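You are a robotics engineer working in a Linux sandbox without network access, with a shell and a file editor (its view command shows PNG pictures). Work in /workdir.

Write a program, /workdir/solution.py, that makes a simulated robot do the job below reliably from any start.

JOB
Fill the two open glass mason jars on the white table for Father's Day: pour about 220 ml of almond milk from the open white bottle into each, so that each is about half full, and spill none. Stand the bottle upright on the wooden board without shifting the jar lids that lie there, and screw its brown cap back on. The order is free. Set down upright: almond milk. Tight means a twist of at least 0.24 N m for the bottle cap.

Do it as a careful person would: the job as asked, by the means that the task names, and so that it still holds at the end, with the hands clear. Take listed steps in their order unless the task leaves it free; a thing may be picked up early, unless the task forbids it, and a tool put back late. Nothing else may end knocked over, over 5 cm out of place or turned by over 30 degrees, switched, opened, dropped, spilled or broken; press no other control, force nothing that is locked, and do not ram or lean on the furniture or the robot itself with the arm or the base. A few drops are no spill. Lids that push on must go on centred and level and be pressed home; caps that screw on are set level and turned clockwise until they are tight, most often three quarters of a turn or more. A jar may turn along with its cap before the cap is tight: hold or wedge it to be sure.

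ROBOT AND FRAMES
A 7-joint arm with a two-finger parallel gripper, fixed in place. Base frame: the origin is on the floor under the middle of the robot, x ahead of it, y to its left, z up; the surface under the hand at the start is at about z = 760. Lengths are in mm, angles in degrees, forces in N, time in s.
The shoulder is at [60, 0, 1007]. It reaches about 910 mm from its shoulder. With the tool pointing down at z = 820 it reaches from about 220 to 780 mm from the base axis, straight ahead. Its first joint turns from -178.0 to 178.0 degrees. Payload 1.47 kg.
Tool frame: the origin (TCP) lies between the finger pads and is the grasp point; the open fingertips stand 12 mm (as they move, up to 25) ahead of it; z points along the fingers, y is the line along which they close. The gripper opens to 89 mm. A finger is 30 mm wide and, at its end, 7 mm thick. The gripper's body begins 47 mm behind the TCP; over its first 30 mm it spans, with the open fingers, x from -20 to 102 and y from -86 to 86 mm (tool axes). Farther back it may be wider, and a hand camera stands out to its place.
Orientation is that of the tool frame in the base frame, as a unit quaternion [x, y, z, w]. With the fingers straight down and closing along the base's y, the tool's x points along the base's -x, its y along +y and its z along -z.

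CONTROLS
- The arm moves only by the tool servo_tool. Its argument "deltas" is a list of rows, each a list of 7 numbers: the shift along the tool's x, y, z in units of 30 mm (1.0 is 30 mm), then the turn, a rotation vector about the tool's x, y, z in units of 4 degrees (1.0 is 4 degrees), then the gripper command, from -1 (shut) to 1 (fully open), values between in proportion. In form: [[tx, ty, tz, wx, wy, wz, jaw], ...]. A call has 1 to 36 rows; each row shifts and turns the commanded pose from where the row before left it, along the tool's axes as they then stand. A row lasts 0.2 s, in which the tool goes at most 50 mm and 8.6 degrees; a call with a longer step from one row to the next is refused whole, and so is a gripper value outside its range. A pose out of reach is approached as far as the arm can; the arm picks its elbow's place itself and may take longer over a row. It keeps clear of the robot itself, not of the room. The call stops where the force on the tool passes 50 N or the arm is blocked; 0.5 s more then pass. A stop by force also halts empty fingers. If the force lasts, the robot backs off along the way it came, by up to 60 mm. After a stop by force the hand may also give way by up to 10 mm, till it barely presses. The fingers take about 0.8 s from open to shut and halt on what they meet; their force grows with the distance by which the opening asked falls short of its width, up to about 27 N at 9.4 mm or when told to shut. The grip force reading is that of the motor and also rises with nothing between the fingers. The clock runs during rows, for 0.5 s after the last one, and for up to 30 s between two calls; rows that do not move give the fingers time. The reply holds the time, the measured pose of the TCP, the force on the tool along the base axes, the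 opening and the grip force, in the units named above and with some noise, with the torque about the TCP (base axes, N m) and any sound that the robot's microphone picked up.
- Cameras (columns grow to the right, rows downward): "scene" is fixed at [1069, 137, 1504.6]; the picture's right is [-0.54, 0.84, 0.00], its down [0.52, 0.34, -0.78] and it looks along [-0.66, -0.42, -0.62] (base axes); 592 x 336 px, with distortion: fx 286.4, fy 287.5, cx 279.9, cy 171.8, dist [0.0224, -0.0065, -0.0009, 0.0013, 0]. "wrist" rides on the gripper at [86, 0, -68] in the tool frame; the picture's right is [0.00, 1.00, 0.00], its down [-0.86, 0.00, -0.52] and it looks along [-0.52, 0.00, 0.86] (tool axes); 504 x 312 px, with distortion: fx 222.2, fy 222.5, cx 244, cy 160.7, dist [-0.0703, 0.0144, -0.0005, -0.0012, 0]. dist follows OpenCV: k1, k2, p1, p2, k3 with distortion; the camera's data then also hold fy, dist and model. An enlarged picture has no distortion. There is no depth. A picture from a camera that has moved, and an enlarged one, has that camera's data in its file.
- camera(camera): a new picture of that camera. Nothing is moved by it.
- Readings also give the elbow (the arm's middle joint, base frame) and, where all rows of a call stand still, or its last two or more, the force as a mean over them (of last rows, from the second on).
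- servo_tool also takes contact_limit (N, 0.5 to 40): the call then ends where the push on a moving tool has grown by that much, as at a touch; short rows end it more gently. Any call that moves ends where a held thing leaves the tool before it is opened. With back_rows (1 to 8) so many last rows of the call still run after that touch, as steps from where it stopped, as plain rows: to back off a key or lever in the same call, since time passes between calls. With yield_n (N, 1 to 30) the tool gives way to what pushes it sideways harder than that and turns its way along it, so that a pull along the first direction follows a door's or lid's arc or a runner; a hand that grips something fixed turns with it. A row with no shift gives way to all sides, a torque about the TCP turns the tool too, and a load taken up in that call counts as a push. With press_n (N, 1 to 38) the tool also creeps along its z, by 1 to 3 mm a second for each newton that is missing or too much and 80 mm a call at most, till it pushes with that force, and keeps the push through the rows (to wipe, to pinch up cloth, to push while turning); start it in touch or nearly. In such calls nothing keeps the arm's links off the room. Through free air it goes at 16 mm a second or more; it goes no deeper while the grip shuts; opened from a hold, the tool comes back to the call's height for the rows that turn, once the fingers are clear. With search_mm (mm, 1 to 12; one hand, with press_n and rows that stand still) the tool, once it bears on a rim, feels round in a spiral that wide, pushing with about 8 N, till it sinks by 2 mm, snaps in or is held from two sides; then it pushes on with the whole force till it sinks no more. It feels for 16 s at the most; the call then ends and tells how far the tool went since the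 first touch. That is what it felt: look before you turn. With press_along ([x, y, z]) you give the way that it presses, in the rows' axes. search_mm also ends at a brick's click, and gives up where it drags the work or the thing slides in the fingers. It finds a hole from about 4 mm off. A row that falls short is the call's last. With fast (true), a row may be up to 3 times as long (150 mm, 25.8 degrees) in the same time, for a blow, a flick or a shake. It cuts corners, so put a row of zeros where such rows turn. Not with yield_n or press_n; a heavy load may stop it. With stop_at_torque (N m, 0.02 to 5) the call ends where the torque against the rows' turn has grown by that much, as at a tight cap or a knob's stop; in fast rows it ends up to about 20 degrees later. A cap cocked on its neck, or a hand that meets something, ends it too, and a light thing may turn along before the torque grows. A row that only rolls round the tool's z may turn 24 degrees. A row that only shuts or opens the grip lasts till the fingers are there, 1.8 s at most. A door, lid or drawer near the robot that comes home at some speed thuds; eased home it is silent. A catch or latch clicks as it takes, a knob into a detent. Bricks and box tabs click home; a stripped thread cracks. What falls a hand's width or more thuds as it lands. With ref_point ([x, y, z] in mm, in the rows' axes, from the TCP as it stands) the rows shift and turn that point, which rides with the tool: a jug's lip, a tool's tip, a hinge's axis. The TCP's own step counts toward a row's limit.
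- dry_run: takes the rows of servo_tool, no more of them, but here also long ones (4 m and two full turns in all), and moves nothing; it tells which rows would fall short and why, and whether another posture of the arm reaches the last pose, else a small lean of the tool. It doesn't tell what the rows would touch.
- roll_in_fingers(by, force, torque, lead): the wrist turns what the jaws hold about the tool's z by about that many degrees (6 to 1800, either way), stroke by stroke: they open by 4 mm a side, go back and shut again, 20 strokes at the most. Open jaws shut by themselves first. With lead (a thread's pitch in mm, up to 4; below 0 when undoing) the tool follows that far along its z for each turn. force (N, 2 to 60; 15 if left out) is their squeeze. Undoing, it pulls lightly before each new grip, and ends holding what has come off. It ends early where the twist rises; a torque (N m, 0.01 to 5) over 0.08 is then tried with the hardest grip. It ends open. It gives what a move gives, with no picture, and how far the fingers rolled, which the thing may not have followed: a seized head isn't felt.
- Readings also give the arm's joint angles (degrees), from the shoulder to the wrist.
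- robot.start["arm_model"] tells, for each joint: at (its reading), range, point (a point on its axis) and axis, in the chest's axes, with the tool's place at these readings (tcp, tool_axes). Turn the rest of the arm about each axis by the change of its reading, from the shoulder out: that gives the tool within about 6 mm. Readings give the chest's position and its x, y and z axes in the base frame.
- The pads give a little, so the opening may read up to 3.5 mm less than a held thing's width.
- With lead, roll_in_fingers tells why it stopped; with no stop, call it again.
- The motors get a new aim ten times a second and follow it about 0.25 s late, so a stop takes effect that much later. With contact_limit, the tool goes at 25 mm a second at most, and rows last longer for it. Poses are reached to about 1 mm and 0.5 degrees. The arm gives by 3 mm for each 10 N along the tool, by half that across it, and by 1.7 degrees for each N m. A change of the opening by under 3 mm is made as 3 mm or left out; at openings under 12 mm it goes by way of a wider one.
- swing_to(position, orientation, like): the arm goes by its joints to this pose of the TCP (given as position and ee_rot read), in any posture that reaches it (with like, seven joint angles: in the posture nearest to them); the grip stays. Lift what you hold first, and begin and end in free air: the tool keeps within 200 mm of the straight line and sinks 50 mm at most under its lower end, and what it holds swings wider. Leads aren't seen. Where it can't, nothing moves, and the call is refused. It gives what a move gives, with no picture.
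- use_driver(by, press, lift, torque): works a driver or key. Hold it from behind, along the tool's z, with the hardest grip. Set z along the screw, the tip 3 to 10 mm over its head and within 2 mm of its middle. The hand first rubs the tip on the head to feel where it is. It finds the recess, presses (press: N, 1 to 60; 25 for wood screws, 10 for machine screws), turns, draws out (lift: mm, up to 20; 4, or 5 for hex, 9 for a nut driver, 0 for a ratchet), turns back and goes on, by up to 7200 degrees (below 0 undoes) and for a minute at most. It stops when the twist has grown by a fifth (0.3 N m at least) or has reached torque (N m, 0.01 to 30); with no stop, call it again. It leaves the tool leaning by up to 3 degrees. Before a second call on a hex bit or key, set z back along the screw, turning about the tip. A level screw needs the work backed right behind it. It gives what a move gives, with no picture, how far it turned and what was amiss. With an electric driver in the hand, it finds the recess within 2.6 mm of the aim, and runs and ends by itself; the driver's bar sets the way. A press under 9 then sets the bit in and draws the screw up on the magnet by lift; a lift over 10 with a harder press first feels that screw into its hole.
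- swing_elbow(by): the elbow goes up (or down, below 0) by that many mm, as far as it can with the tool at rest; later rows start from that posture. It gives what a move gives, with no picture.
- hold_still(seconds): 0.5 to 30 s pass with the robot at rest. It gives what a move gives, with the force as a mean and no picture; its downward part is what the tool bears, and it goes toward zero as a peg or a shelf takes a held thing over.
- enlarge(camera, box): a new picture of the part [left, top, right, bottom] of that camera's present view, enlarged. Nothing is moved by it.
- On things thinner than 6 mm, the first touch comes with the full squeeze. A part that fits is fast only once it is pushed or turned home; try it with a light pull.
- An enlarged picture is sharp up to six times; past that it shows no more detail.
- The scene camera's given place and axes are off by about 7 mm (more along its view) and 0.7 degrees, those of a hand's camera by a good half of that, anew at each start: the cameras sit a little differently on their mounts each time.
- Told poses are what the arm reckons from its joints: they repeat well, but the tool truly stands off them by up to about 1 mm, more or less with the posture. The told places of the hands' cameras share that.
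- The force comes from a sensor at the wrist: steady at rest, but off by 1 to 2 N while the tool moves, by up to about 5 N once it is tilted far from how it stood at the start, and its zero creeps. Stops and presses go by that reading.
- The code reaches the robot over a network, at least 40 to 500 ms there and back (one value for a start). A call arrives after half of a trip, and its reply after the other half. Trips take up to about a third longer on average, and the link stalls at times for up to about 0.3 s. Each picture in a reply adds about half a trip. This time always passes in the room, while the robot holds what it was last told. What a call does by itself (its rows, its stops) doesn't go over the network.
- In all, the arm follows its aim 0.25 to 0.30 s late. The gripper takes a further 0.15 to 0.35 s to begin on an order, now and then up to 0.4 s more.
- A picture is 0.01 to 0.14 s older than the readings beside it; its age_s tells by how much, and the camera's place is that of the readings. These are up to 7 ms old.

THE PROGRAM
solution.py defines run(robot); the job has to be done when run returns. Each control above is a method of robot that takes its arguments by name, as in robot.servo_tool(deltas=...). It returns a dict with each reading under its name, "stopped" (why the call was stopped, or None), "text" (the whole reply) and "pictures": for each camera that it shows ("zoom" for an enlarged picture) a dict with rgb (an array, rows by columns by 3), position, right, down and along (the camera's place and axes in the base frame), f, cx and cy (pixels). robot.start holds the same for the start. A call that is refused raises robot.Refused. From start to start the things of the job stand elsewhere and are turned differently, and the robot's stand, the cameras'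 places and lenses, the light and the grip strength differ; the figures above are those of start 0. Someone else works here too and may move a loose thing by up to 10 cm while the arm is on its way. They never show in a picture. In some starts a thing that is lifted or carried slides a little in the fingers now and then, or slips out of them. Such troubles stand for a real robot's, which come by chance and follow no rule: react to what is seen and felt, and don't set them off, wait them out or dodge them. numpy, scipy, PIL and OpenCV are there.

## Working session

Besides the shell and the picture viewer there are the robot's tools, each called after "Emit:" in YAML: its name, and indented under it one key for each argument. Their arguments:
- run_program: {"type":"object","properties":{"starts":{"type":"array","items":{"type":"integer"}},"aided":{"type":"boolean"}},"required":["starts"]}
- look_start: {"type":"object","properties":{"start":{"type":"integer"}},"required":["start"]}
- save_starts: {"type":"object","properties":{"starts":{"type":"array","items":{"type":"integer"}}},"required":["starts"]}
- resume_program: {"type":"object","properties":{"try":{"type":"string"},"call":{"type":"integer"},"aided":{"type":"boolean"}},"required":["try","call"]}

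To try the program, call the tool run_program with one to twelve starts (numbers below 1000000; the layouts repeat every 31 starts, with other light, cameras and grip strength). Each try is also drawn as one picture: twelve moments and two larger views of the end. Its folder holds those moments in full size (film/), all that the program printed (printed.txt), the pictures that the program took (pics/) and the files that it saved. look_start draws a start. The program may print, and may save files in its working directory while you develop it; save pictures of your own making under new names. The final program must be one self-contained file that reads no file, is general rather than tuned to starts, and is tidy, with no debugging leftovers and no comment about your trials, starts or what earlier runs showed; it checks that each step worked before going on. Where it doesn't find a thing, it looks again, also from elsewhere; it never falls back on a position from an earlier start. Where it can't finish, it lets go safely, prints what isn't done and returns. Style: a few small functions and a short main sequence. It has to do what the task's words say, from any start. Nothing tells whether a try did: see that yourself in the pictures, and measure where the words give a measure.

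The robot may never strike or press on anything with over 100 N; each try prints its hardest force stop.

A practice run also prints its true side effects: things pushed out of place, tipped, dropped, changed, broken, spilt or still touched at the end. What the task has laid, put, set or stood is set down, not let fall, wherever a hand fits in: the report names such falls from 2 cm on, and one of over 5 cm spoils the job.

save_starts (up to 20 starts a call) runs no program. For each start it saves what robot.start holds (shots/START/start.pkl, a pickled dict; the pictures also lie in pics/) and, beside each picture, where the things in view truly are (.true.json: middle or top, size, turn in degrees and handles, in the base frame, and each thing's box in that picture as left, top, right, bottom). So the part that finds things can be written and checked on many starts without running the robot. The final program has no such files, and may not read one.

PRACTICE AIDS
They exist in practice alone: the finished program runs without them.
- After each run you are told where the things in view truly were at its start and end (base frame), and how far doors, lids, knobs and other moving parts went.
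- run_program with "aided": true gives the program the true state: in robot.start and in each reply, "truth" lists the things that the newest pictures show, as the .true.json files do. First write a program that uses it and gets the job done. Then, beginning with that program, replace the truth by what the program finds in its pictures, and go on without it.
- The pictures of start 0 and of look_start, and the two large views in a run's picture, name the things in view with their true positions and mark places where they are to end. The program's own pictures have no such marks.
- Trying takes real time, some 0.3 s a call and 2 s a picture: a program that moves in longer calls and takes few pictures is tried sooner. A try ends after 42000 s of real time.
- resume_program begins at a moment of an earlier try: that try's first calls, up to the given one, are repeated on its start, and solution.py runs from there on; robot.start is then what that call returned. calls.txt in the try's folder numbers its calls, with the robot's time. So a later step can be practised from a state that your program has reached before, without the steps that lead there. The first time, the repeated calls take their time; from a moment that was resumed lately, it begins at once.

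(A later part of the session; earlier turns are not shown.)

View /workdir/runs/019_start1/film.png

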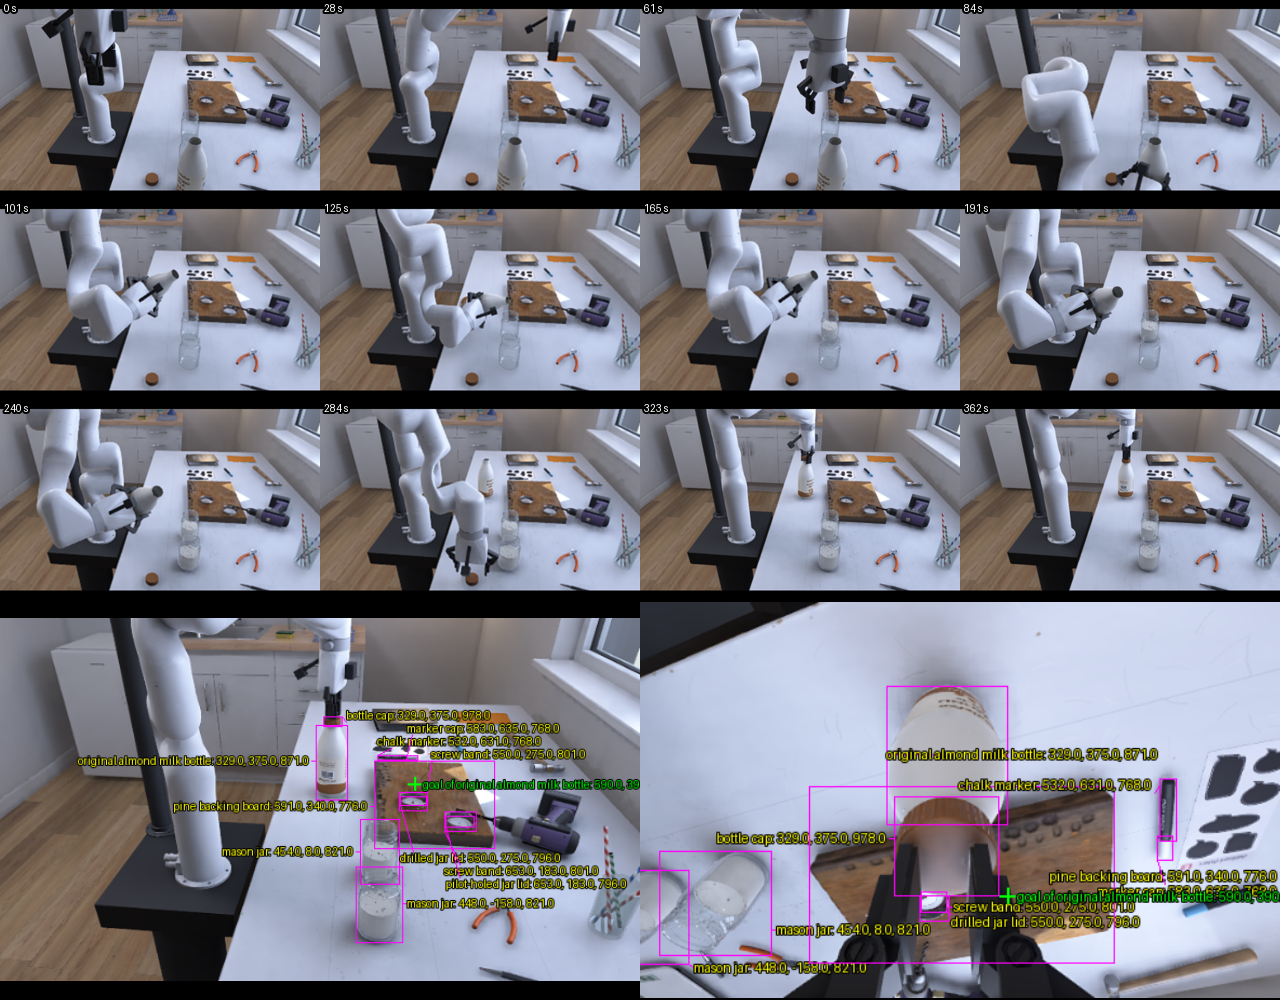

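```bash
cd /workdir && sed -n 1,330p dev/main.py
```

```text
"""Pours almond milk into two jars, screws the bottle's cap on and stands the bottle on the board.

Lengths are in mm, angles in degrees, forces in N and volumes in ml. Poses are 4 x 4 matrices in the base frame.
"""
from collections import namedtuple

import cv2
import numpy as np
from scipy import ndimage
from scipy.optimize import least_squares
from scipy.signal import fftconvolve
from scipy.spatial.transform import Rotation

PORTION = 220.0
MILK_WEIGHT = 0.0101
TIGHT_TWIST = 0.33

TABLE, BOARD = 760.0, 793.0
JAR_RIM = TABLE + 122
BOTTLE_HEIGHT, CAPPED_HEIGHT, EMPTY_WEIGHT = 222.0, 226.0, 0.5
BOTTLE_PROFILE = np.array([[0, 8, 130, 165, 202, 222], [38, 43, 43, 36, 19, 19]], float)
CAP_HEIGHT, CAP_RADIUS, CAP_BORE = 17.0, 22.3, 19.6

BOTTLE_GRASP = 100.0
CAP_GRASP = 25.0
CARRY_Z, HOVER_Z, SWING_Z = 1025.0, 1075.0, 1180.0
FULL_OPENING = 89.0
SHOULDER = np.array([60.0, 0.0])
UP = np.array([0.0, 0.0, 1.0])


class Trouble(Exception):
    """A step did not work."""


# Geometry

def turn(axis, degrees):
    return Rotation.from_rotvec(np.radians(degrees) * np.asarray(axis, float)).as_matrix()


def pose(axes, place=(0, 0, 0)):
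    matrix = np.eye(4)
    matrix[:3, :3], matrix[:3, 3] = axes, place
    return matrix


def shifted(start, by):
    return pose(start[:3, :3], start[:3, 3] + by)


def at_height(start, z):
    return shifted(start, (z - start[2, 3]) * UP)


def heading(degrees):
    return np.array([np.cos(np.radians(degrees)), np.sin(np.radians(degrees)), 0.0])


def bearing(place):
    return np.degrees(np.arctan2(place[1] - SHOULDER[1], place[0] - SHOULDER[0]))


def polar(degrees, reach):
    return SHOULDER + reach * heading(degrees)[:2]


def distance(a, b):
    return np.linalg.norm(np.subtract(a, b), axis=-1)


def side_pose(place, z, slant):
    """The tool level, its camera on top, pointing by slant to the left of straight away from the shoulder."""
    ahead = heading(bearing(place) + slant)
    return pose(np.column_stack([UP, np.cross(ahead, UP), ahead]), [*place, z])


def down_pose(place, z, wrist=-165):
    """The tool pointing down, with the last joint at about wrist."""
    ahead = heading(bearing(place) - wrist)
    return pose(np.column_stack([ahead, np.cross(ahead, UP), -UP]), [*place, z])


def rotation_between(a, b):
    return Rotation.from_matrix(a[:3, :3].T @ b[:3, :3]).as_rotvec(degrees=True)


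def between(a, b, share):
    """A pose on the way from a to b, which leads in an arc round the shoulder."""
    frames = [pose(turn(UP, angle), [*SHOULDER, 0]) for angle in
              np.interp([0, 1, share], [0, 1], [bearing(a[:2, 3]), bearing(b[:2, 3])])]
    a, b = np.linalg.inv(frames[0]) @ a, np.linalg.inv(frames[1]) @ b
    return frames[2] @ pose(a[:3, :3] @ turn(rotation_between(a, b), share), a[:3, 3] + share * (b - a)[:3, 3])


# The arm

class ArmModel:
    def __init__(self, start):
        model = start["arm_model"]
        self.readings = np.array(model["at"])
        self.low, self.high = np.array(model["range"]).T
        self.points = np.add(model["point"], start["chest position"])
        self.axes = model["axis"] / np.linalg.norm(model["axis"], axis=1, keepdims=True)
        self.tool = pose(Rotation.from_quat(start["ee_rot"]).as_matrix(), np.add(model["tcp"], start["chest position"]))

    def forward(self, joints):
        """The tool's pose, and a point on each joint's axis and its direction."""
        turns = Rotation.from_rotvec((joints - self.readings)[:, None] * self.axes, degrees=True).as_matrix()
        link, points, axes = np.eye(4), [], []
        for rotation, point, axis in zip(turns, self.points, self.axes):
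            points.append(link[:3, :3] @ point + link[:3, 3])
            axes.append(link[:3, :3] @ axis)
            link = link @ pose(rotation, point - rotation @ point)
        return link @ self.tool, np.array(points), np.array(axes)

    def inverse(self, goal):
        """Joint angles for a side or down pose with the elbow up, or None."""
        toward = bearing(goal[:2, 3])
        if goal[2, 2] < -0.7:
            wrist = (toward - np.degrees(np.arctan2(goal[1, 0], goal[0, 0])) + 180) % 360 - 180
            joints = np.array([toward, 0, 0, 90, 0, 90, wrist])
        else:
            joints = np.array([toward - 25, 35, 0, 120, 90, 90, np.degrees(np.arccos(min(goal[2, 0], 1))) - 150])
        for _ in range(40):
            tool, points, axes = self.forward(joints)
            error = np.r_[(goal - tool)[:3, 3] / 300, tool[:3, :3] @ np.radians(rotation_between(tool, goal))]
            if np.abs(error).max() < 1e-3:
                return joints
            slope = np.vstack([np.cross(axes, tool[:3, 3] - points).T / 300, axes.T]) * [1, 1, 0, 1, 1, 1, 1]
            step = np.degrees(slope.T @ np.linalg.solve(slope @ slope.T + 1e-3 * np.eye(6), error))
            joints = np.clip(joints + step / max(1, np.abs(step).max() / 25), self.low, self.high)
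        return None


class Hand:
    """Moves the tool and keeps its latest readings."""

    def __init__(self, robot):
        self.robot, self.arm = robot, ArmModel(robot.start)
        self.opening = FULL_OPENING
        self.note(robot.start)

    def note(self, reply):
        self.reply, self.time, self.width = reply, reply["time_s"], reply["gripper_width"]
        self.pose = pose(Rotation.from_quat(reply["ee_rot"]).as_matrix(), reply["position"])
        self.place, self.z = self.pose[:2, 3], self.pose[2, 3]
        return reply["stopped"]

    def follow(self, poses, **options):
        """Runs one row for each pose and tells why it was stopped, if it was."""
        jaw = 2 * self.opening / FULL_OPENING - 1
        rows = [[*((b - a)[:3, 3] @ a[:3, :3] / 30), *(rotation_between(a, b) / 4), jaw]
                for a, b in zip([self.pose, *poses], poses)]
        return self.note(self.robot.servo_tool(deltas=np.array(rows).tolist(), **options))

    def move(self, goal, speed=200, spin=35):
        """Goes through free air, starting and ending softly."""
        seconds = max(distance(goal[:3, 3], self.pose[:3, 3]) / speed,
                      np.linalg.norm(rotation_between(self.pose, goal)) / spin)
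        count = int(seconds * 1.5 / 0.2) + 2
        shares = np.arange(1, count + 1) / count
        if count > 36:
            self.move(between(self.pose, goal, 0.5), speed, spin)
            self.move(goal, speed, spin)
        elif self.follow([between(self.pose, goal, s * s * (3 - 2 * s)) for s in shares]):
            raise Trouble(f"a move was stopped ({self.reply['stopped']})")

    def rise(self, z, speed=150):
        if self.z < z:
            self.move(at_height(self.pose, z), speed)

    def feel(self, goal, speed=7, limit=3):
        """Goes slowly toward the goal and tells whether something was touched on the way."""
        count = int(np.clip(distance(goal[:3, 3], self.pose[:3, 3]) / speed / 0.2, 1, 36))
        return bool(self.follow([between(self.pose, goal, (i + 1) / count) for i in range(count)], contact_limit=limit))

    def travel(self, goal):
        """Goes over the top of things to the goal, with a swing where the posture has to change."""
        joints = self.arm.inverse(goal)
        if joints is None:
            raise Trouble("a place is out of reach")
        if np.abs(joints - self.reply["joint angles"])[4:].max() > 70 or abs(goal[2, 2] - self.pose[2, 2]) > 0.5:
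            near = polar(bearing(self.place), min(distance(self.place, SHOULDER), 520))
            self.rise(HOVER_Z - 30)
            self.move(pose(self.pose[:3, :3], [*near, SWING_Z]))
            via = pose(goal[:3, :3], [*polar(bearing(goal[:2, 3]), 500), SWING_Z])
            self.note(self.robot.swing_to(position=via[:3, 3].tolist(), like=joints.tolist(),
                                          orientation=Rotation.from_matrix(via[:3, :3]).as_quat().tolist()))
        self.rise(min(goal[2, 3], HOVER_Z) - 5)
        self.move(goal)

    def roll(self, degrees, spin=80, **options):
        """Turns about the tool's z, clockwise as seen from behind."""
        count = int(np.ceil(abs(degrees) / spin / 0.2))
        return self.follow([self.pose @ pose(turn(UP, degrees * (i + 1) / count)) for i in range(count)], **options)

    def grip(self, opening):
        self.opening = opening
        self.follow([self.pose] * 2)
        return self.width

    def load(self):
        """The downward force on the tool at rest."""
        self.note(self.robot.hold_still(seconds=0.5))
        return -self.reply["mean force"][2]

    def weigh(self, times=8):
        """The mean of several loads; each small move gives the reading a fresh error."""
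        start, loads = self.pose, []
        for i in range(times):
            self.follow([shifted(start, UP * 3 * (1 - i % 2))])
            loads.append(self.load())
        return np.mean(loads)


# Keeping clear: the hand and the held bottle are balls (x, y, z, radius) in the tool frame,
# and what stands on the table is a column (x, y, top, radius).

HAND_BALLS = np.array([[0, side * y, z, r] for side in (1, -1) for y, z, r in ((52, 0, 18), (62, -60, 27))]
                      + [[84, side * 24, -68, 23] for side in (1, -1)]
                      + [[0, 0, z, 48] for z in (-100, -150, -200, -247)], float)
BOTTLE_BALLS = np.array([[z - BOTTLE_GRASP, 0, 0, np.interp(z, *BOTTLE_PROFILE)] for z in np.linspace(15, 222, 19)])


def placed(balls, tool):
    return np.column_stack([balls[:, :3] @ tool[:3, :3].T + tool[:3, 3], balls[:, 3]])


def jar_columns(jars):
    return np.array([[*jar, top, radius] for jar in jars for top, radius in ((JAR_RIM, 33), (JAR_RIM - 20, 48))])


def gaps(balls, columns):
    """How far each ball's middle lies beside and above each column."""
    return np.maximum(distance(balls[:, None, :2], columns[:, :2]) - columns[:, 3], 0), balls[:, 2:3] - columns[:, 2]


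def ease(arm, poses, columns):
    """The least room (mm) that the arm has at these poses; a joint near its end counts as little room."""
    least = np.inf
    for tool in poses:
        joints = arm.inverse(tool)
        if joints is None:
            return -np.inf
        elbow, wrist = arm.forward(joints)[1][3:5]
        balls = np.vstack([placed(HAND_BALLS, tool), np.column_stack([np.linspace(wrist, elbow, 6), np.full(6, 58)])])
        beside, above = gaps(balls, columns)
        room = np.hypot(beside, np.maximum(above, 0)) - balls[:, 3:]
        least = min(least, room.min(), 2.5 * np.minimum(joints - arm.low, arm.high - joints).min(), joints[3] - 15)
    return least


SLANTS = np.arange(30, 121, 7.5)


def grasp_pose(place, floor, slant):
    tool = side_pose(place, floor + BOTTLE_GRASP, slant)
    return shifted(tool, -2 * tool[:3, 2])


def withdrawn(tool):
    return shifted(tool, 40 * UP - 45 * tool[:3, 2])


def best_slant(arm, place, floor, jars):
    """From which side the hand best holds a bottle that stands here, and the room that it then has."""
    grasps = [grasp_pose(place, floor, slant) for slant in SLANTS]
    rooms = [ease(arm, [grasp, withdrawn(grasp), at_height(grasp, HOVER_Z)], jar_columns(jars)) for grasp in grasps]
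    return SLANTS[np.argmax(rooms)], max(rooms)


# Pictures

CAMERA_PLACE = np.array([86.0, 0.0, -68.0])
CAMERA_AXES = np.array([[0, 1, 0], [-0.855, 0, -0.519], [-0.519, 0, 0.855]])
FINGER_OUTLINE = np.array([[8, 44.4, 12], [0, 44.4, 12], [-8, 44.4, 12], [-15, 44.4, 6], [-15, 44.4, 0],
                           [-15, 44.4, -6], [15, 48, 12], [15, 51.4, 7], [15, 51.4, 2]])


class View:
    """A picture with its camera. The colours are relative to white, and mount is the camera's offset."""

    def __init__(self, picture, white, mount=np.zeros(3)):
        self.camera = picture
        self.rgb = ((picture["rgb"] + 4.0) / white).astype(np.float32)
        self.axes = np.array([picture["right"], picture["down"], picture["along"]])
        self.origin = picture["position"] + mount @ self.axes
        self.hidden = np.zeros(self.rgb.shape[:2], np.float32)

    def pixel(self, local):
        camera = self.camera
        x, y = (np.clip(local[..., i] / np.maximum(local[..., 2], 1.0), -2, 2) for i in (0, 1))
        k1, k2, p1, p2, k3 = camera.get("dist", np.zeros(5))
        r2 = x * x + y * y
        gain = 1 + r2 * (k1 + r2 * (k2 + r2 * k3))
        u = camera["cx"] + camera["f"] * (x * gain + 2 * p1 * x * y + p2 * (r2 + 2 * x * x))
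        v = camera["cy"] + camera.get("fy", camera["f"]) * (y * gain + 2 * p2 * x * y + p1 * (r2 + 2 * y * y))
        return np.float32(u), np.float32(v)

    def project(self, points):
        return self.pixel((points - self.origin) @ self.axes.T)

    def on_plane(self, image, grid, z):
        """The image laid on a level grid at height z, and where that grid is in view."""
        u, v = self.project(np.dstack([grid, np.full(grid.shape[:2], z)]))
        seen = cv2.remap(self.hidden, u, v, cv2.INTER_LINEAR, borderValue=1.0) == 0
        return cv2.remap(image, u, v, cv2.INTER_CUBIC, borderMode=cv2.BORDER_REPLICATE), seen

    def log_gray(self):
        return np.log(self.rgb.mean(2) + 0.1)

    def brown(self):
        r, g, b = np.moveaxis(self.rgb, 2, 0)
        return np.clip(np.log(r / b) / 0.35 - 1, 0, 1) * (r > g) * (g > 0.9 * b)

    def pale(self):
        return np.float32((self.rgb.min(2) > 0.55) & (self.rgb.max(2) < 1.3 * self.rgb.min(2)))


def camera_mount(view, fingers):
    """The camera's offset on its mount, from where the open fingers show in a mask of fourfold resolution."""
    edge = (ndimage.distance_transform_edt(~fingers) - ndimage.distance_transform_edt(fingers)) / 4
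    outline = (np.vstack([FINGER_OUTLINE, FINGER_OUTLINE * [1, -1, 1]]) - CAMERA_PLACE) @ CAMERA_AXES.T

    def misfit(mount):
        u, v = view.pixel(outline - mount)
        return ndimage.map_coordinates(edge, [4.0 * v + 1.5, 4.0 * u + 1.5], order=1, mode="nearest")

    guesses = np.mgrid[-8:9:2, -8:9:2, -8:9:2].reshape(3, -1).T
```

```bash
cd /workdir && sed -n 330,640p dev/main.py
```

```text
    guesses = np.mgrid[-8:9:2, -8:9:2, -8:9:2].reshape(3, -1).T
    guess = min(guesses, key=lambda mount: np.minimum(np.abs(misfit(mount)), 4).sum())
    return least_squares(lambda m: misfit(m - 20), guess + 20.0, loss="soft_l1", f_scale=0.5, diff_step=0.005).x - 20


def make_grid(centre, half, step):
    ticks = np.arange(-half, half + step / 2, step)
    return np.dstack(np.meshgrid(centre[0] + ticks, centre[1] + ticks))


def grid_step(grid):
    return grid[0, 1, 0] - grid[0, 0, 0]


def merged(views, grid, z, measure):
    """The mean of a measure over the views, favouring those that look steeply down."""
    total, weights = 0, 1e-9
    for view in views:
        value, seen = measure(view)
        weight = seen / (1 + (distance(grid, view.origin[:2]) / (view.origin[2] - z)) ** 2) ** 2
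        total, weights = total + weight * value, weights + weight
    return total / weights


def plan_view(views, grid, z, image):
    return merged(views, grid, z, lambda view: view.on_plane(image(view), grid, z))


def ring_kernel(radius, width, step):
    offsets = make_grid((0, 0), step * np.ceil((radius + 2 * width) / step), step) @ [1, 1j]
    weight = np.exp(-((np.abs(offsets) - radius) / width) ** 2)
    return weight / weight.sum(), np.angle(offsets)


def ring_score(views, grid, rings):
    """How well edges follow these level rings (z, radius) round each grid point, judged by the weaker sectors."""
    def edges(view, z):
        gray, seen = view.on_plane(view.log_gray(), grid, z)
        rise_y, rise_x = np.gradient(cv2.GaussianBlur(gray, (0, 0), 0.6))
        slope = rise_x + 1j * rise_y
        grain = 2.5 * np.median(np.abs(slope[seen])) if seen.any() else 0
        return slope ** 2 / (np.abs(slope) ** 2 + grain ** 2 + 1e-9), seen

    sectors = 0
    for z, radius in rings:
        field = merged(views, grid, z, lambda view: edges(view, z))
        weight, angle = ring_kernel(radius, max(grid_step(grid), 1.0), grid_step(grid))
        parts = [weight * np.maximum(np.cos(angle - k * np.pi / 4) - 0.7, 0) for k in range(8)]
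        sectors += np.array([fftconvolve(field, p / p.sum() * np.exp(-2j * angle), "same").real for p in parts])
    return np.sort(sectors, axis=0)[:5].mean(0) / len(rings)


def jar_score(views, grid):
    return ring_score(views, grid, [(JAR_RIM, 31.3), (JAR_RIM, 31.3), (JAR_RIM - 16, 28.3), (JAR_RIM - 27, 36.5)])


def ring_mean(image, grid, radius, width):
    return fftconvolve(image, ring_kernel(radius, width, grid_step(grid))[0], "same")


def mouth_score(views, grid):
    """A ring that is darker inside than round about."""
    gray = plan_view(views, grid, TABLE + BOTTLE_HEIGHT, View.log_gray)
    darker = ring_mean(gray, grid, 23, 3) - ring_mean(gray, grid, 8, 5)
    return ring_score(views, grid, [(TABLE + BOTTLE_HEIGHT, 18.5)]) * np.clip(darker / 0.25, 0, 1)


def cap_score(views, grid, top=TABLE + CAP_HEIGHT):
    """A ring that is brown inside and not round about."""
    brown = plan_view(views, grid, top - 3, View.brown)
    browner = ring_mean(brown, grid, 0, 12) - 2 * ring_mean(brown, grid, 42, 5)
    return ring_score(views, grid, [(top, CAP_RADIUS)]) * np.clip(browner / 0.5, 0, 1)


def capped_score(views, grid):
    return cap_score(views, grid, TABLE + CAPPED_HEIGHT)


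Kind = namedtuple("Kind", "name top radius score enough")
JAR = Kind("jar", JAR_RIM, 60, jar_score, 0.2)
OPEN_BOTTLE = Kind("bottle", TABLE + BOTTLE_HEIGHT, 30, mouth_score, 0.35)
CAPPED_BOTTLE = Kind("bottle", TABLE + CAPPED_HEIGHT, 45, capped_score, 0.25)
CAP = Kind("cap", TABLE + CAP_HEIGHT, 45, cap_score, 0.25)


def peak(score, grid):
    best = np.unravel_index(np.argmax(score), score.shape)
    weight = (score > score[best] - 0.1 * abs(score[best]) - 1e-9) & (distance(grid, grid[best]) < 5 * grid_step(grid))
    return grid[weight].mean(0), score[best]


def apart(grid, places, gap):
    return np.all([distance(grid, place) > gap for place in places], axis=0) | np.zeros(grid.shape[:2], bool)


def largest(mask):
    labels, count = ndimage.label(mask)
    return labels == 1 + np.argmax(np.bincount(labels.ravel(), minlength=2)[1:])


class Eye:
    """Finds things with the wrist camera."""

    def __init__(self, hand):
        self.hand, self.robot = hand, hand.robot
        self.grid = make_grid(polar(-20, 220), 800, 2.5)
        self.white = self.mount = self.fingers = self.views = self.table = None

    def picture(self):
        return self.robot.camera(camera="wrist")["pictures"]["wrist"]

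    def view(self, picture):
        view = View(picture, self.white, self.mount)
        if self.hand.opening == FULL_OPENING and "dist" in picture:
            view.hidden = self.fingers
        return view

    def calibrate(self, pictures):
        pixels = np.concatenate([picture["rgb"].reshape(-1, 3) for picture in pictures])
        self.white = np.median(pixels[pixels.mean(1) >= np.percentile(pixels.mean(1), 60)], axis=0)
        brightest = np.max([picture["rgb"].mean(2) for picture in pictures], axis=0)
        dark = cv2.resize(brightest, None, fx=4, fy=4, interpolation=cv2.INTER_CUBIC) < 0.58 * np.median(brightest[170:230])
        self.mount = camera_mount(View(pictures[0], self.white), dark)
        self.fingers = cv2.dilate(np.float32(dark[::4, ::4]), np.ones((5, 5)))

    def survey(self, offset=0):
        """Sweeps over the table, near and far, with the hand open."""
        stations = [(angle + offset, 360, 1200) for angle in range(-85, 41, 25)]
        stations += [(angle + offset, 530, 1130) for angle in range(45, -96, -20)]
        pictures = []
        for angle, reach, z in stations:
            self.hand.travel(down_pose(polar(angle, reach), z))
            pictures.append(self.picture())
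        if self.mount is None:
            self.calibrate(pictures)
        self.views = [self.view(picture) for picture in pictures]
        pale = largest(ndimage.binary_opening(plan_view(self.views, self.grid, TABLE, View.pale) > 0.5, iterations=4))
        hull = cv2.convexHull(cv2.findNonZero(np.uint8(pale)))
        self.table = cv2.fillConvexPoly(np.zeros(pale.shape, np.uint8), hull, 1) > 0

    def close_look(self, kind, guess):
        """Measures a thing in an enlarged picture. None if it isn't near the guess."""
        view = self.view(self.picture())
        u, v = view.project(np.array([[*p, kind.top] for p in make_grid(guess, kind.radius + 15, 5).reshape(-1, 2)]))
        box = np.clip([u.min(), v.min(), u.max(), v.max()], 0, view.rgb.shape[1::-1] * 2).astype(int)
        if (box[2:] - box[:2]).min() < 16:
            return None
        zoom = self.view(self.robot.enlarge(camera="wrist", box=box.tolist())["pictures"]["zoom"])
        grid = make_grid(guess, kind.radius + 15, 0.5)
        place, score = peak(np.where(distance(grid, guess) < 18, kind.score([zoom], grid), -1), grid)
        return place if score > kind.enough and distance(place, guess) < 16 else None

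    def find(self, kind, guess, others=()):
        """Looks for a thing from where the hand is: at the guess, then round about it. None if it isn't seen."""
        place = self.close_look(kind, guess)
        if place is None:
            grid = make_grid(guess, 170, 1.5)
            near = (distance(grid, guess) < 130) & apart(grid, others, 60)
            score = kind.score([self.view(self.picture())], grid)
            place = self.close_look(kind, peak(np.where(near, score, -1), grid)[0])
        return place

    def visit(self, kind, guess, others=()):
        """Looks for a thing from above."""
        reach = np.clip(distance(guess, SHOULDER) - 40, 300, 570)
        self.hand.travel(down_pose(polar(bearing(guess), reach), HOVER_Z + 15))
        return self.find(kind, guess, others)

    def search(self, kind, count=1, others=()):
        """Visits the likeliest places of the survey until so many things are found; surveys again if need be."""
        found = []
        for offset in (0, 12):
            if offset:
                self.survey(offset)
            score = kind.score(self.views, self.grid)
            wooden = ndimage.binary_dilation(self.board(self.views, self.grid), iterations=4)
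            likely = self.table & ~wooden & (np.abs(distance(self.grid, SHOULDER) - 560) < 330)
            for _ in range(count + 4):
                likely &= apart(self.grid, [*others, *found], 60)
                guess = peak(np.where(likely, score, -1), self.grid)[0]
                likely &= apart(self.grid, [guess], 60)
                place = self.visit(kind, guess, [*others, *found])
                found += [] if place is None else [place]
                if len(found) == count:
                    return found
        raise Trouble(f"no {kind.name} is to be seen")

    def search_again(self, kind, guess, others=()):
        """Finds a thing that isn't where it was."""
        place = self.visit(kind, guess, others)
        if place is None:
            self.survey()
            place = self.search(kind, others=others)[0]
        return place

    def board(self, views, grid):
        """The bare wood of the board."""
        wood = (plan_view(views, grid, BOARD, View.brown) > 0.5) & ndimage.binary_erosion(self.table, iterations=8)
        return ndimage.binary_closing(largest(ndimage.binary_opening(wood, iterations=2)), iterations=3)

    def board_spot(self):
        """Looks at the board afresh for the place that lies farthest from its edges and from what is on it."""
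        views = self.views
        for again in (True, False):
            room = ndimage.distance_transform_edt(self.board(views, self.grid)) * grid_step(self.grid)
            spot = peak(room - 0.1 * distance(self.grid, SHOULDER) + 100 * (room > 0), self.grid)[0]
            if again:
                self.hand.travel(down_pose(polar(bearing(spot), 530), 1150))
                views = [self.view(self.picture())]
        if room.max() < 60:
            raise Trouble("there is no free place on the board")
        return spot

    def table_spots(self, cap, jars):
        """Bare places on the table where the bottle can be capped from above, the roomiest first."""
        gray = plan_view(self.views, self.grid, TABLE, View.log_gray)
        bare = (plan_view(self.views, self.grid, TABLE, View.pale) > 0.7) & (ndimage.gaussian_gradient_magnitude(gray, 1) < 0.03)
        room = ndimage.distance_transform_edt(bare & self.table) * grid_step(self.grid)
        reach = distance(self.grid, SHOULDER)
        score = np.minimum(room, 100) - np.abs(reach - 460) / 10
        free = (room > 55) & (np.abs(reach - 470) < 110) & apart(self.grid, [cap], 170) & apart(self.grid, jars, 130)
        while free.any():
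            spot = self.grid.reshape(-1, 2)[np.argmax(np.where(free, score, -1))]
            free &= apart(self.grid, [spot], 40)
            yield spot


# Pouring

TILTS = np.arange(40.0, 116.0)


def kept_volume(tilt):
    """How much stays in the bottle at this tilt."""
    z = np.arange(0.5, BOTTLE_HEIGHT)
    radius = np.interp(z, *BOTTLE_PROFILE) - 1
    level = np.clip(((BOTTLE_HEIGHT - z) / np.tan(np.radians(tilt)) - radius[-1]) / radius, -1, 1)
    return (radius ** 2 * (np.pi / 2 + np.arcsin(level) + level * np.sqrt(1 - level ** 2))).sum() / 1000


KEPT = np.array([kept_volume(tilt) for tilt in TILTS])


class Flow:
    """Tracks the milk in the bottle. It runs the faster, the more of it stands above the lip;
    many guesses at that law are run alongside the pour and weighted by how they fit the loads."""

    def __init__(self, volume, time):
        draw = np.random.default_rng(0).standard_normal((4, 8000))
        self.volume = volume + 45 * draw[0]
        self.rate, self.power, self.scale = 25 * np.exp(0.25 * draw[1]), 1.3 + 0.1 * draw[2], 0.94 + 0.04 * draw[3]
        self.poured, self.misfit, self.errors = np.zeros(8000), np.zeros(8000), []
        self.time, self.tilts = time, [(time, 0.0)]

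    def speed(self, tilt):
        excess = self.scale * (self.volume - np.interp(tilt, TILTS, KEPT)) - self.poured
        return self.rate * (np.maximum(excess, 0) / 100) ** self.power

    def run_to(self, time):
        while self.time < time:
            self.time += 0.05
            self.poured += 0.05 * self.speed(np.interp(self.time, *np.transpose(self.tilts)))

    def tilted(self, start, end, tilt):
        """Notes a move, which gives the following loads a new common error."""
        self.tilts += [(start, self.tilts[-1][1]), (end, tilt)]
        self.misfit, self.errors = self.total_misfit(), []

    def weighed(self, time, loss):
        self.run_to(time)
        self.errors.append(loss - MILK_WEIGHT * self.poured)

    def total_misfit(self):
        if not self.errors:
            return self.misfit
        return self.misfit + len(self.errors) * np.var(self.errors, 0) / 0.035 ** 2 + (np.mean(self.errors, 0) / 0.16) ** 2

    def mean(self, values):
        misfit = self.total_misfit()
        return np.average(values, weights=np.exp((misfit.min() - misfit) / 2))

    def tilt_for(self, excess):
        """The tilt at which so much stands above the lip."""
        return np.interp(self.mean((self.poured + excess) / self.scale - self.volume), -KEPT, TILTS)


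def pour_pose(jar, jars, slant, tilt):
    """The bottle rolled by tilt, its lip just short of the jar's middle and as low as jars and clutter allow."""
    upright = side_pose(jar, JAR_RIM + 18, slant)
    axes = upright[:3, :3] @ turn(UP, tilt)
    lip = [BOTTLE_HEIGHT - BOTTLE_GRASP, BOTTLE_PROFILE[1, -1], 0]
    tool = pose(axes, upright[:3, 3] - 8 * upright[:3, 1] - axes @ lip)
    balls = placed(np.vstack([HAND_BALLS, BOTTLE_BALLS]), tool) + [0, 0, 0, 8]
    beside, above = gaps(balls, np.vstack([jar_columns(jars), [*jar, TABLE + 42, 1000]]))
    sunk = np.sqrt(np.maximum(balls[:, 3:] ** 2 - beside ** 2, 0)) - above
    return shifted(tool, UP * max(0, sunk[beside < balls[:, 3:]].max()))


def watch_pose(jar, jars, slant):
    """High up and drawn back, so that the camera sees the jar past the bottle."""
    tool = at_height(pour_pose(jar, jars, slant, 50), CARRY_Z)
    return shifted(tool, -130 * tool[:3, 2])


def pour_slant(arm, jar, jars, onset):
    """The side from which the lip gets lowest over the jar with room for the arm."""
    def merit(slant):
        poses = [pour_pose(jar, jars, slant, tilt) for tilt in (onset - 12, onset, onset + 8, onset + 16)]
        others = jar_columns([other for other in jars if other is not jar])
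        lift = poses[1][2, 3] - pour_pose(jar, [jar], slant, onset)[2, 3]
        return min(ease(arm, [*poses, watch_pose(jar, jars, slant)], others), 45) - 2 * lift - abs(slant - 70) / 20
```

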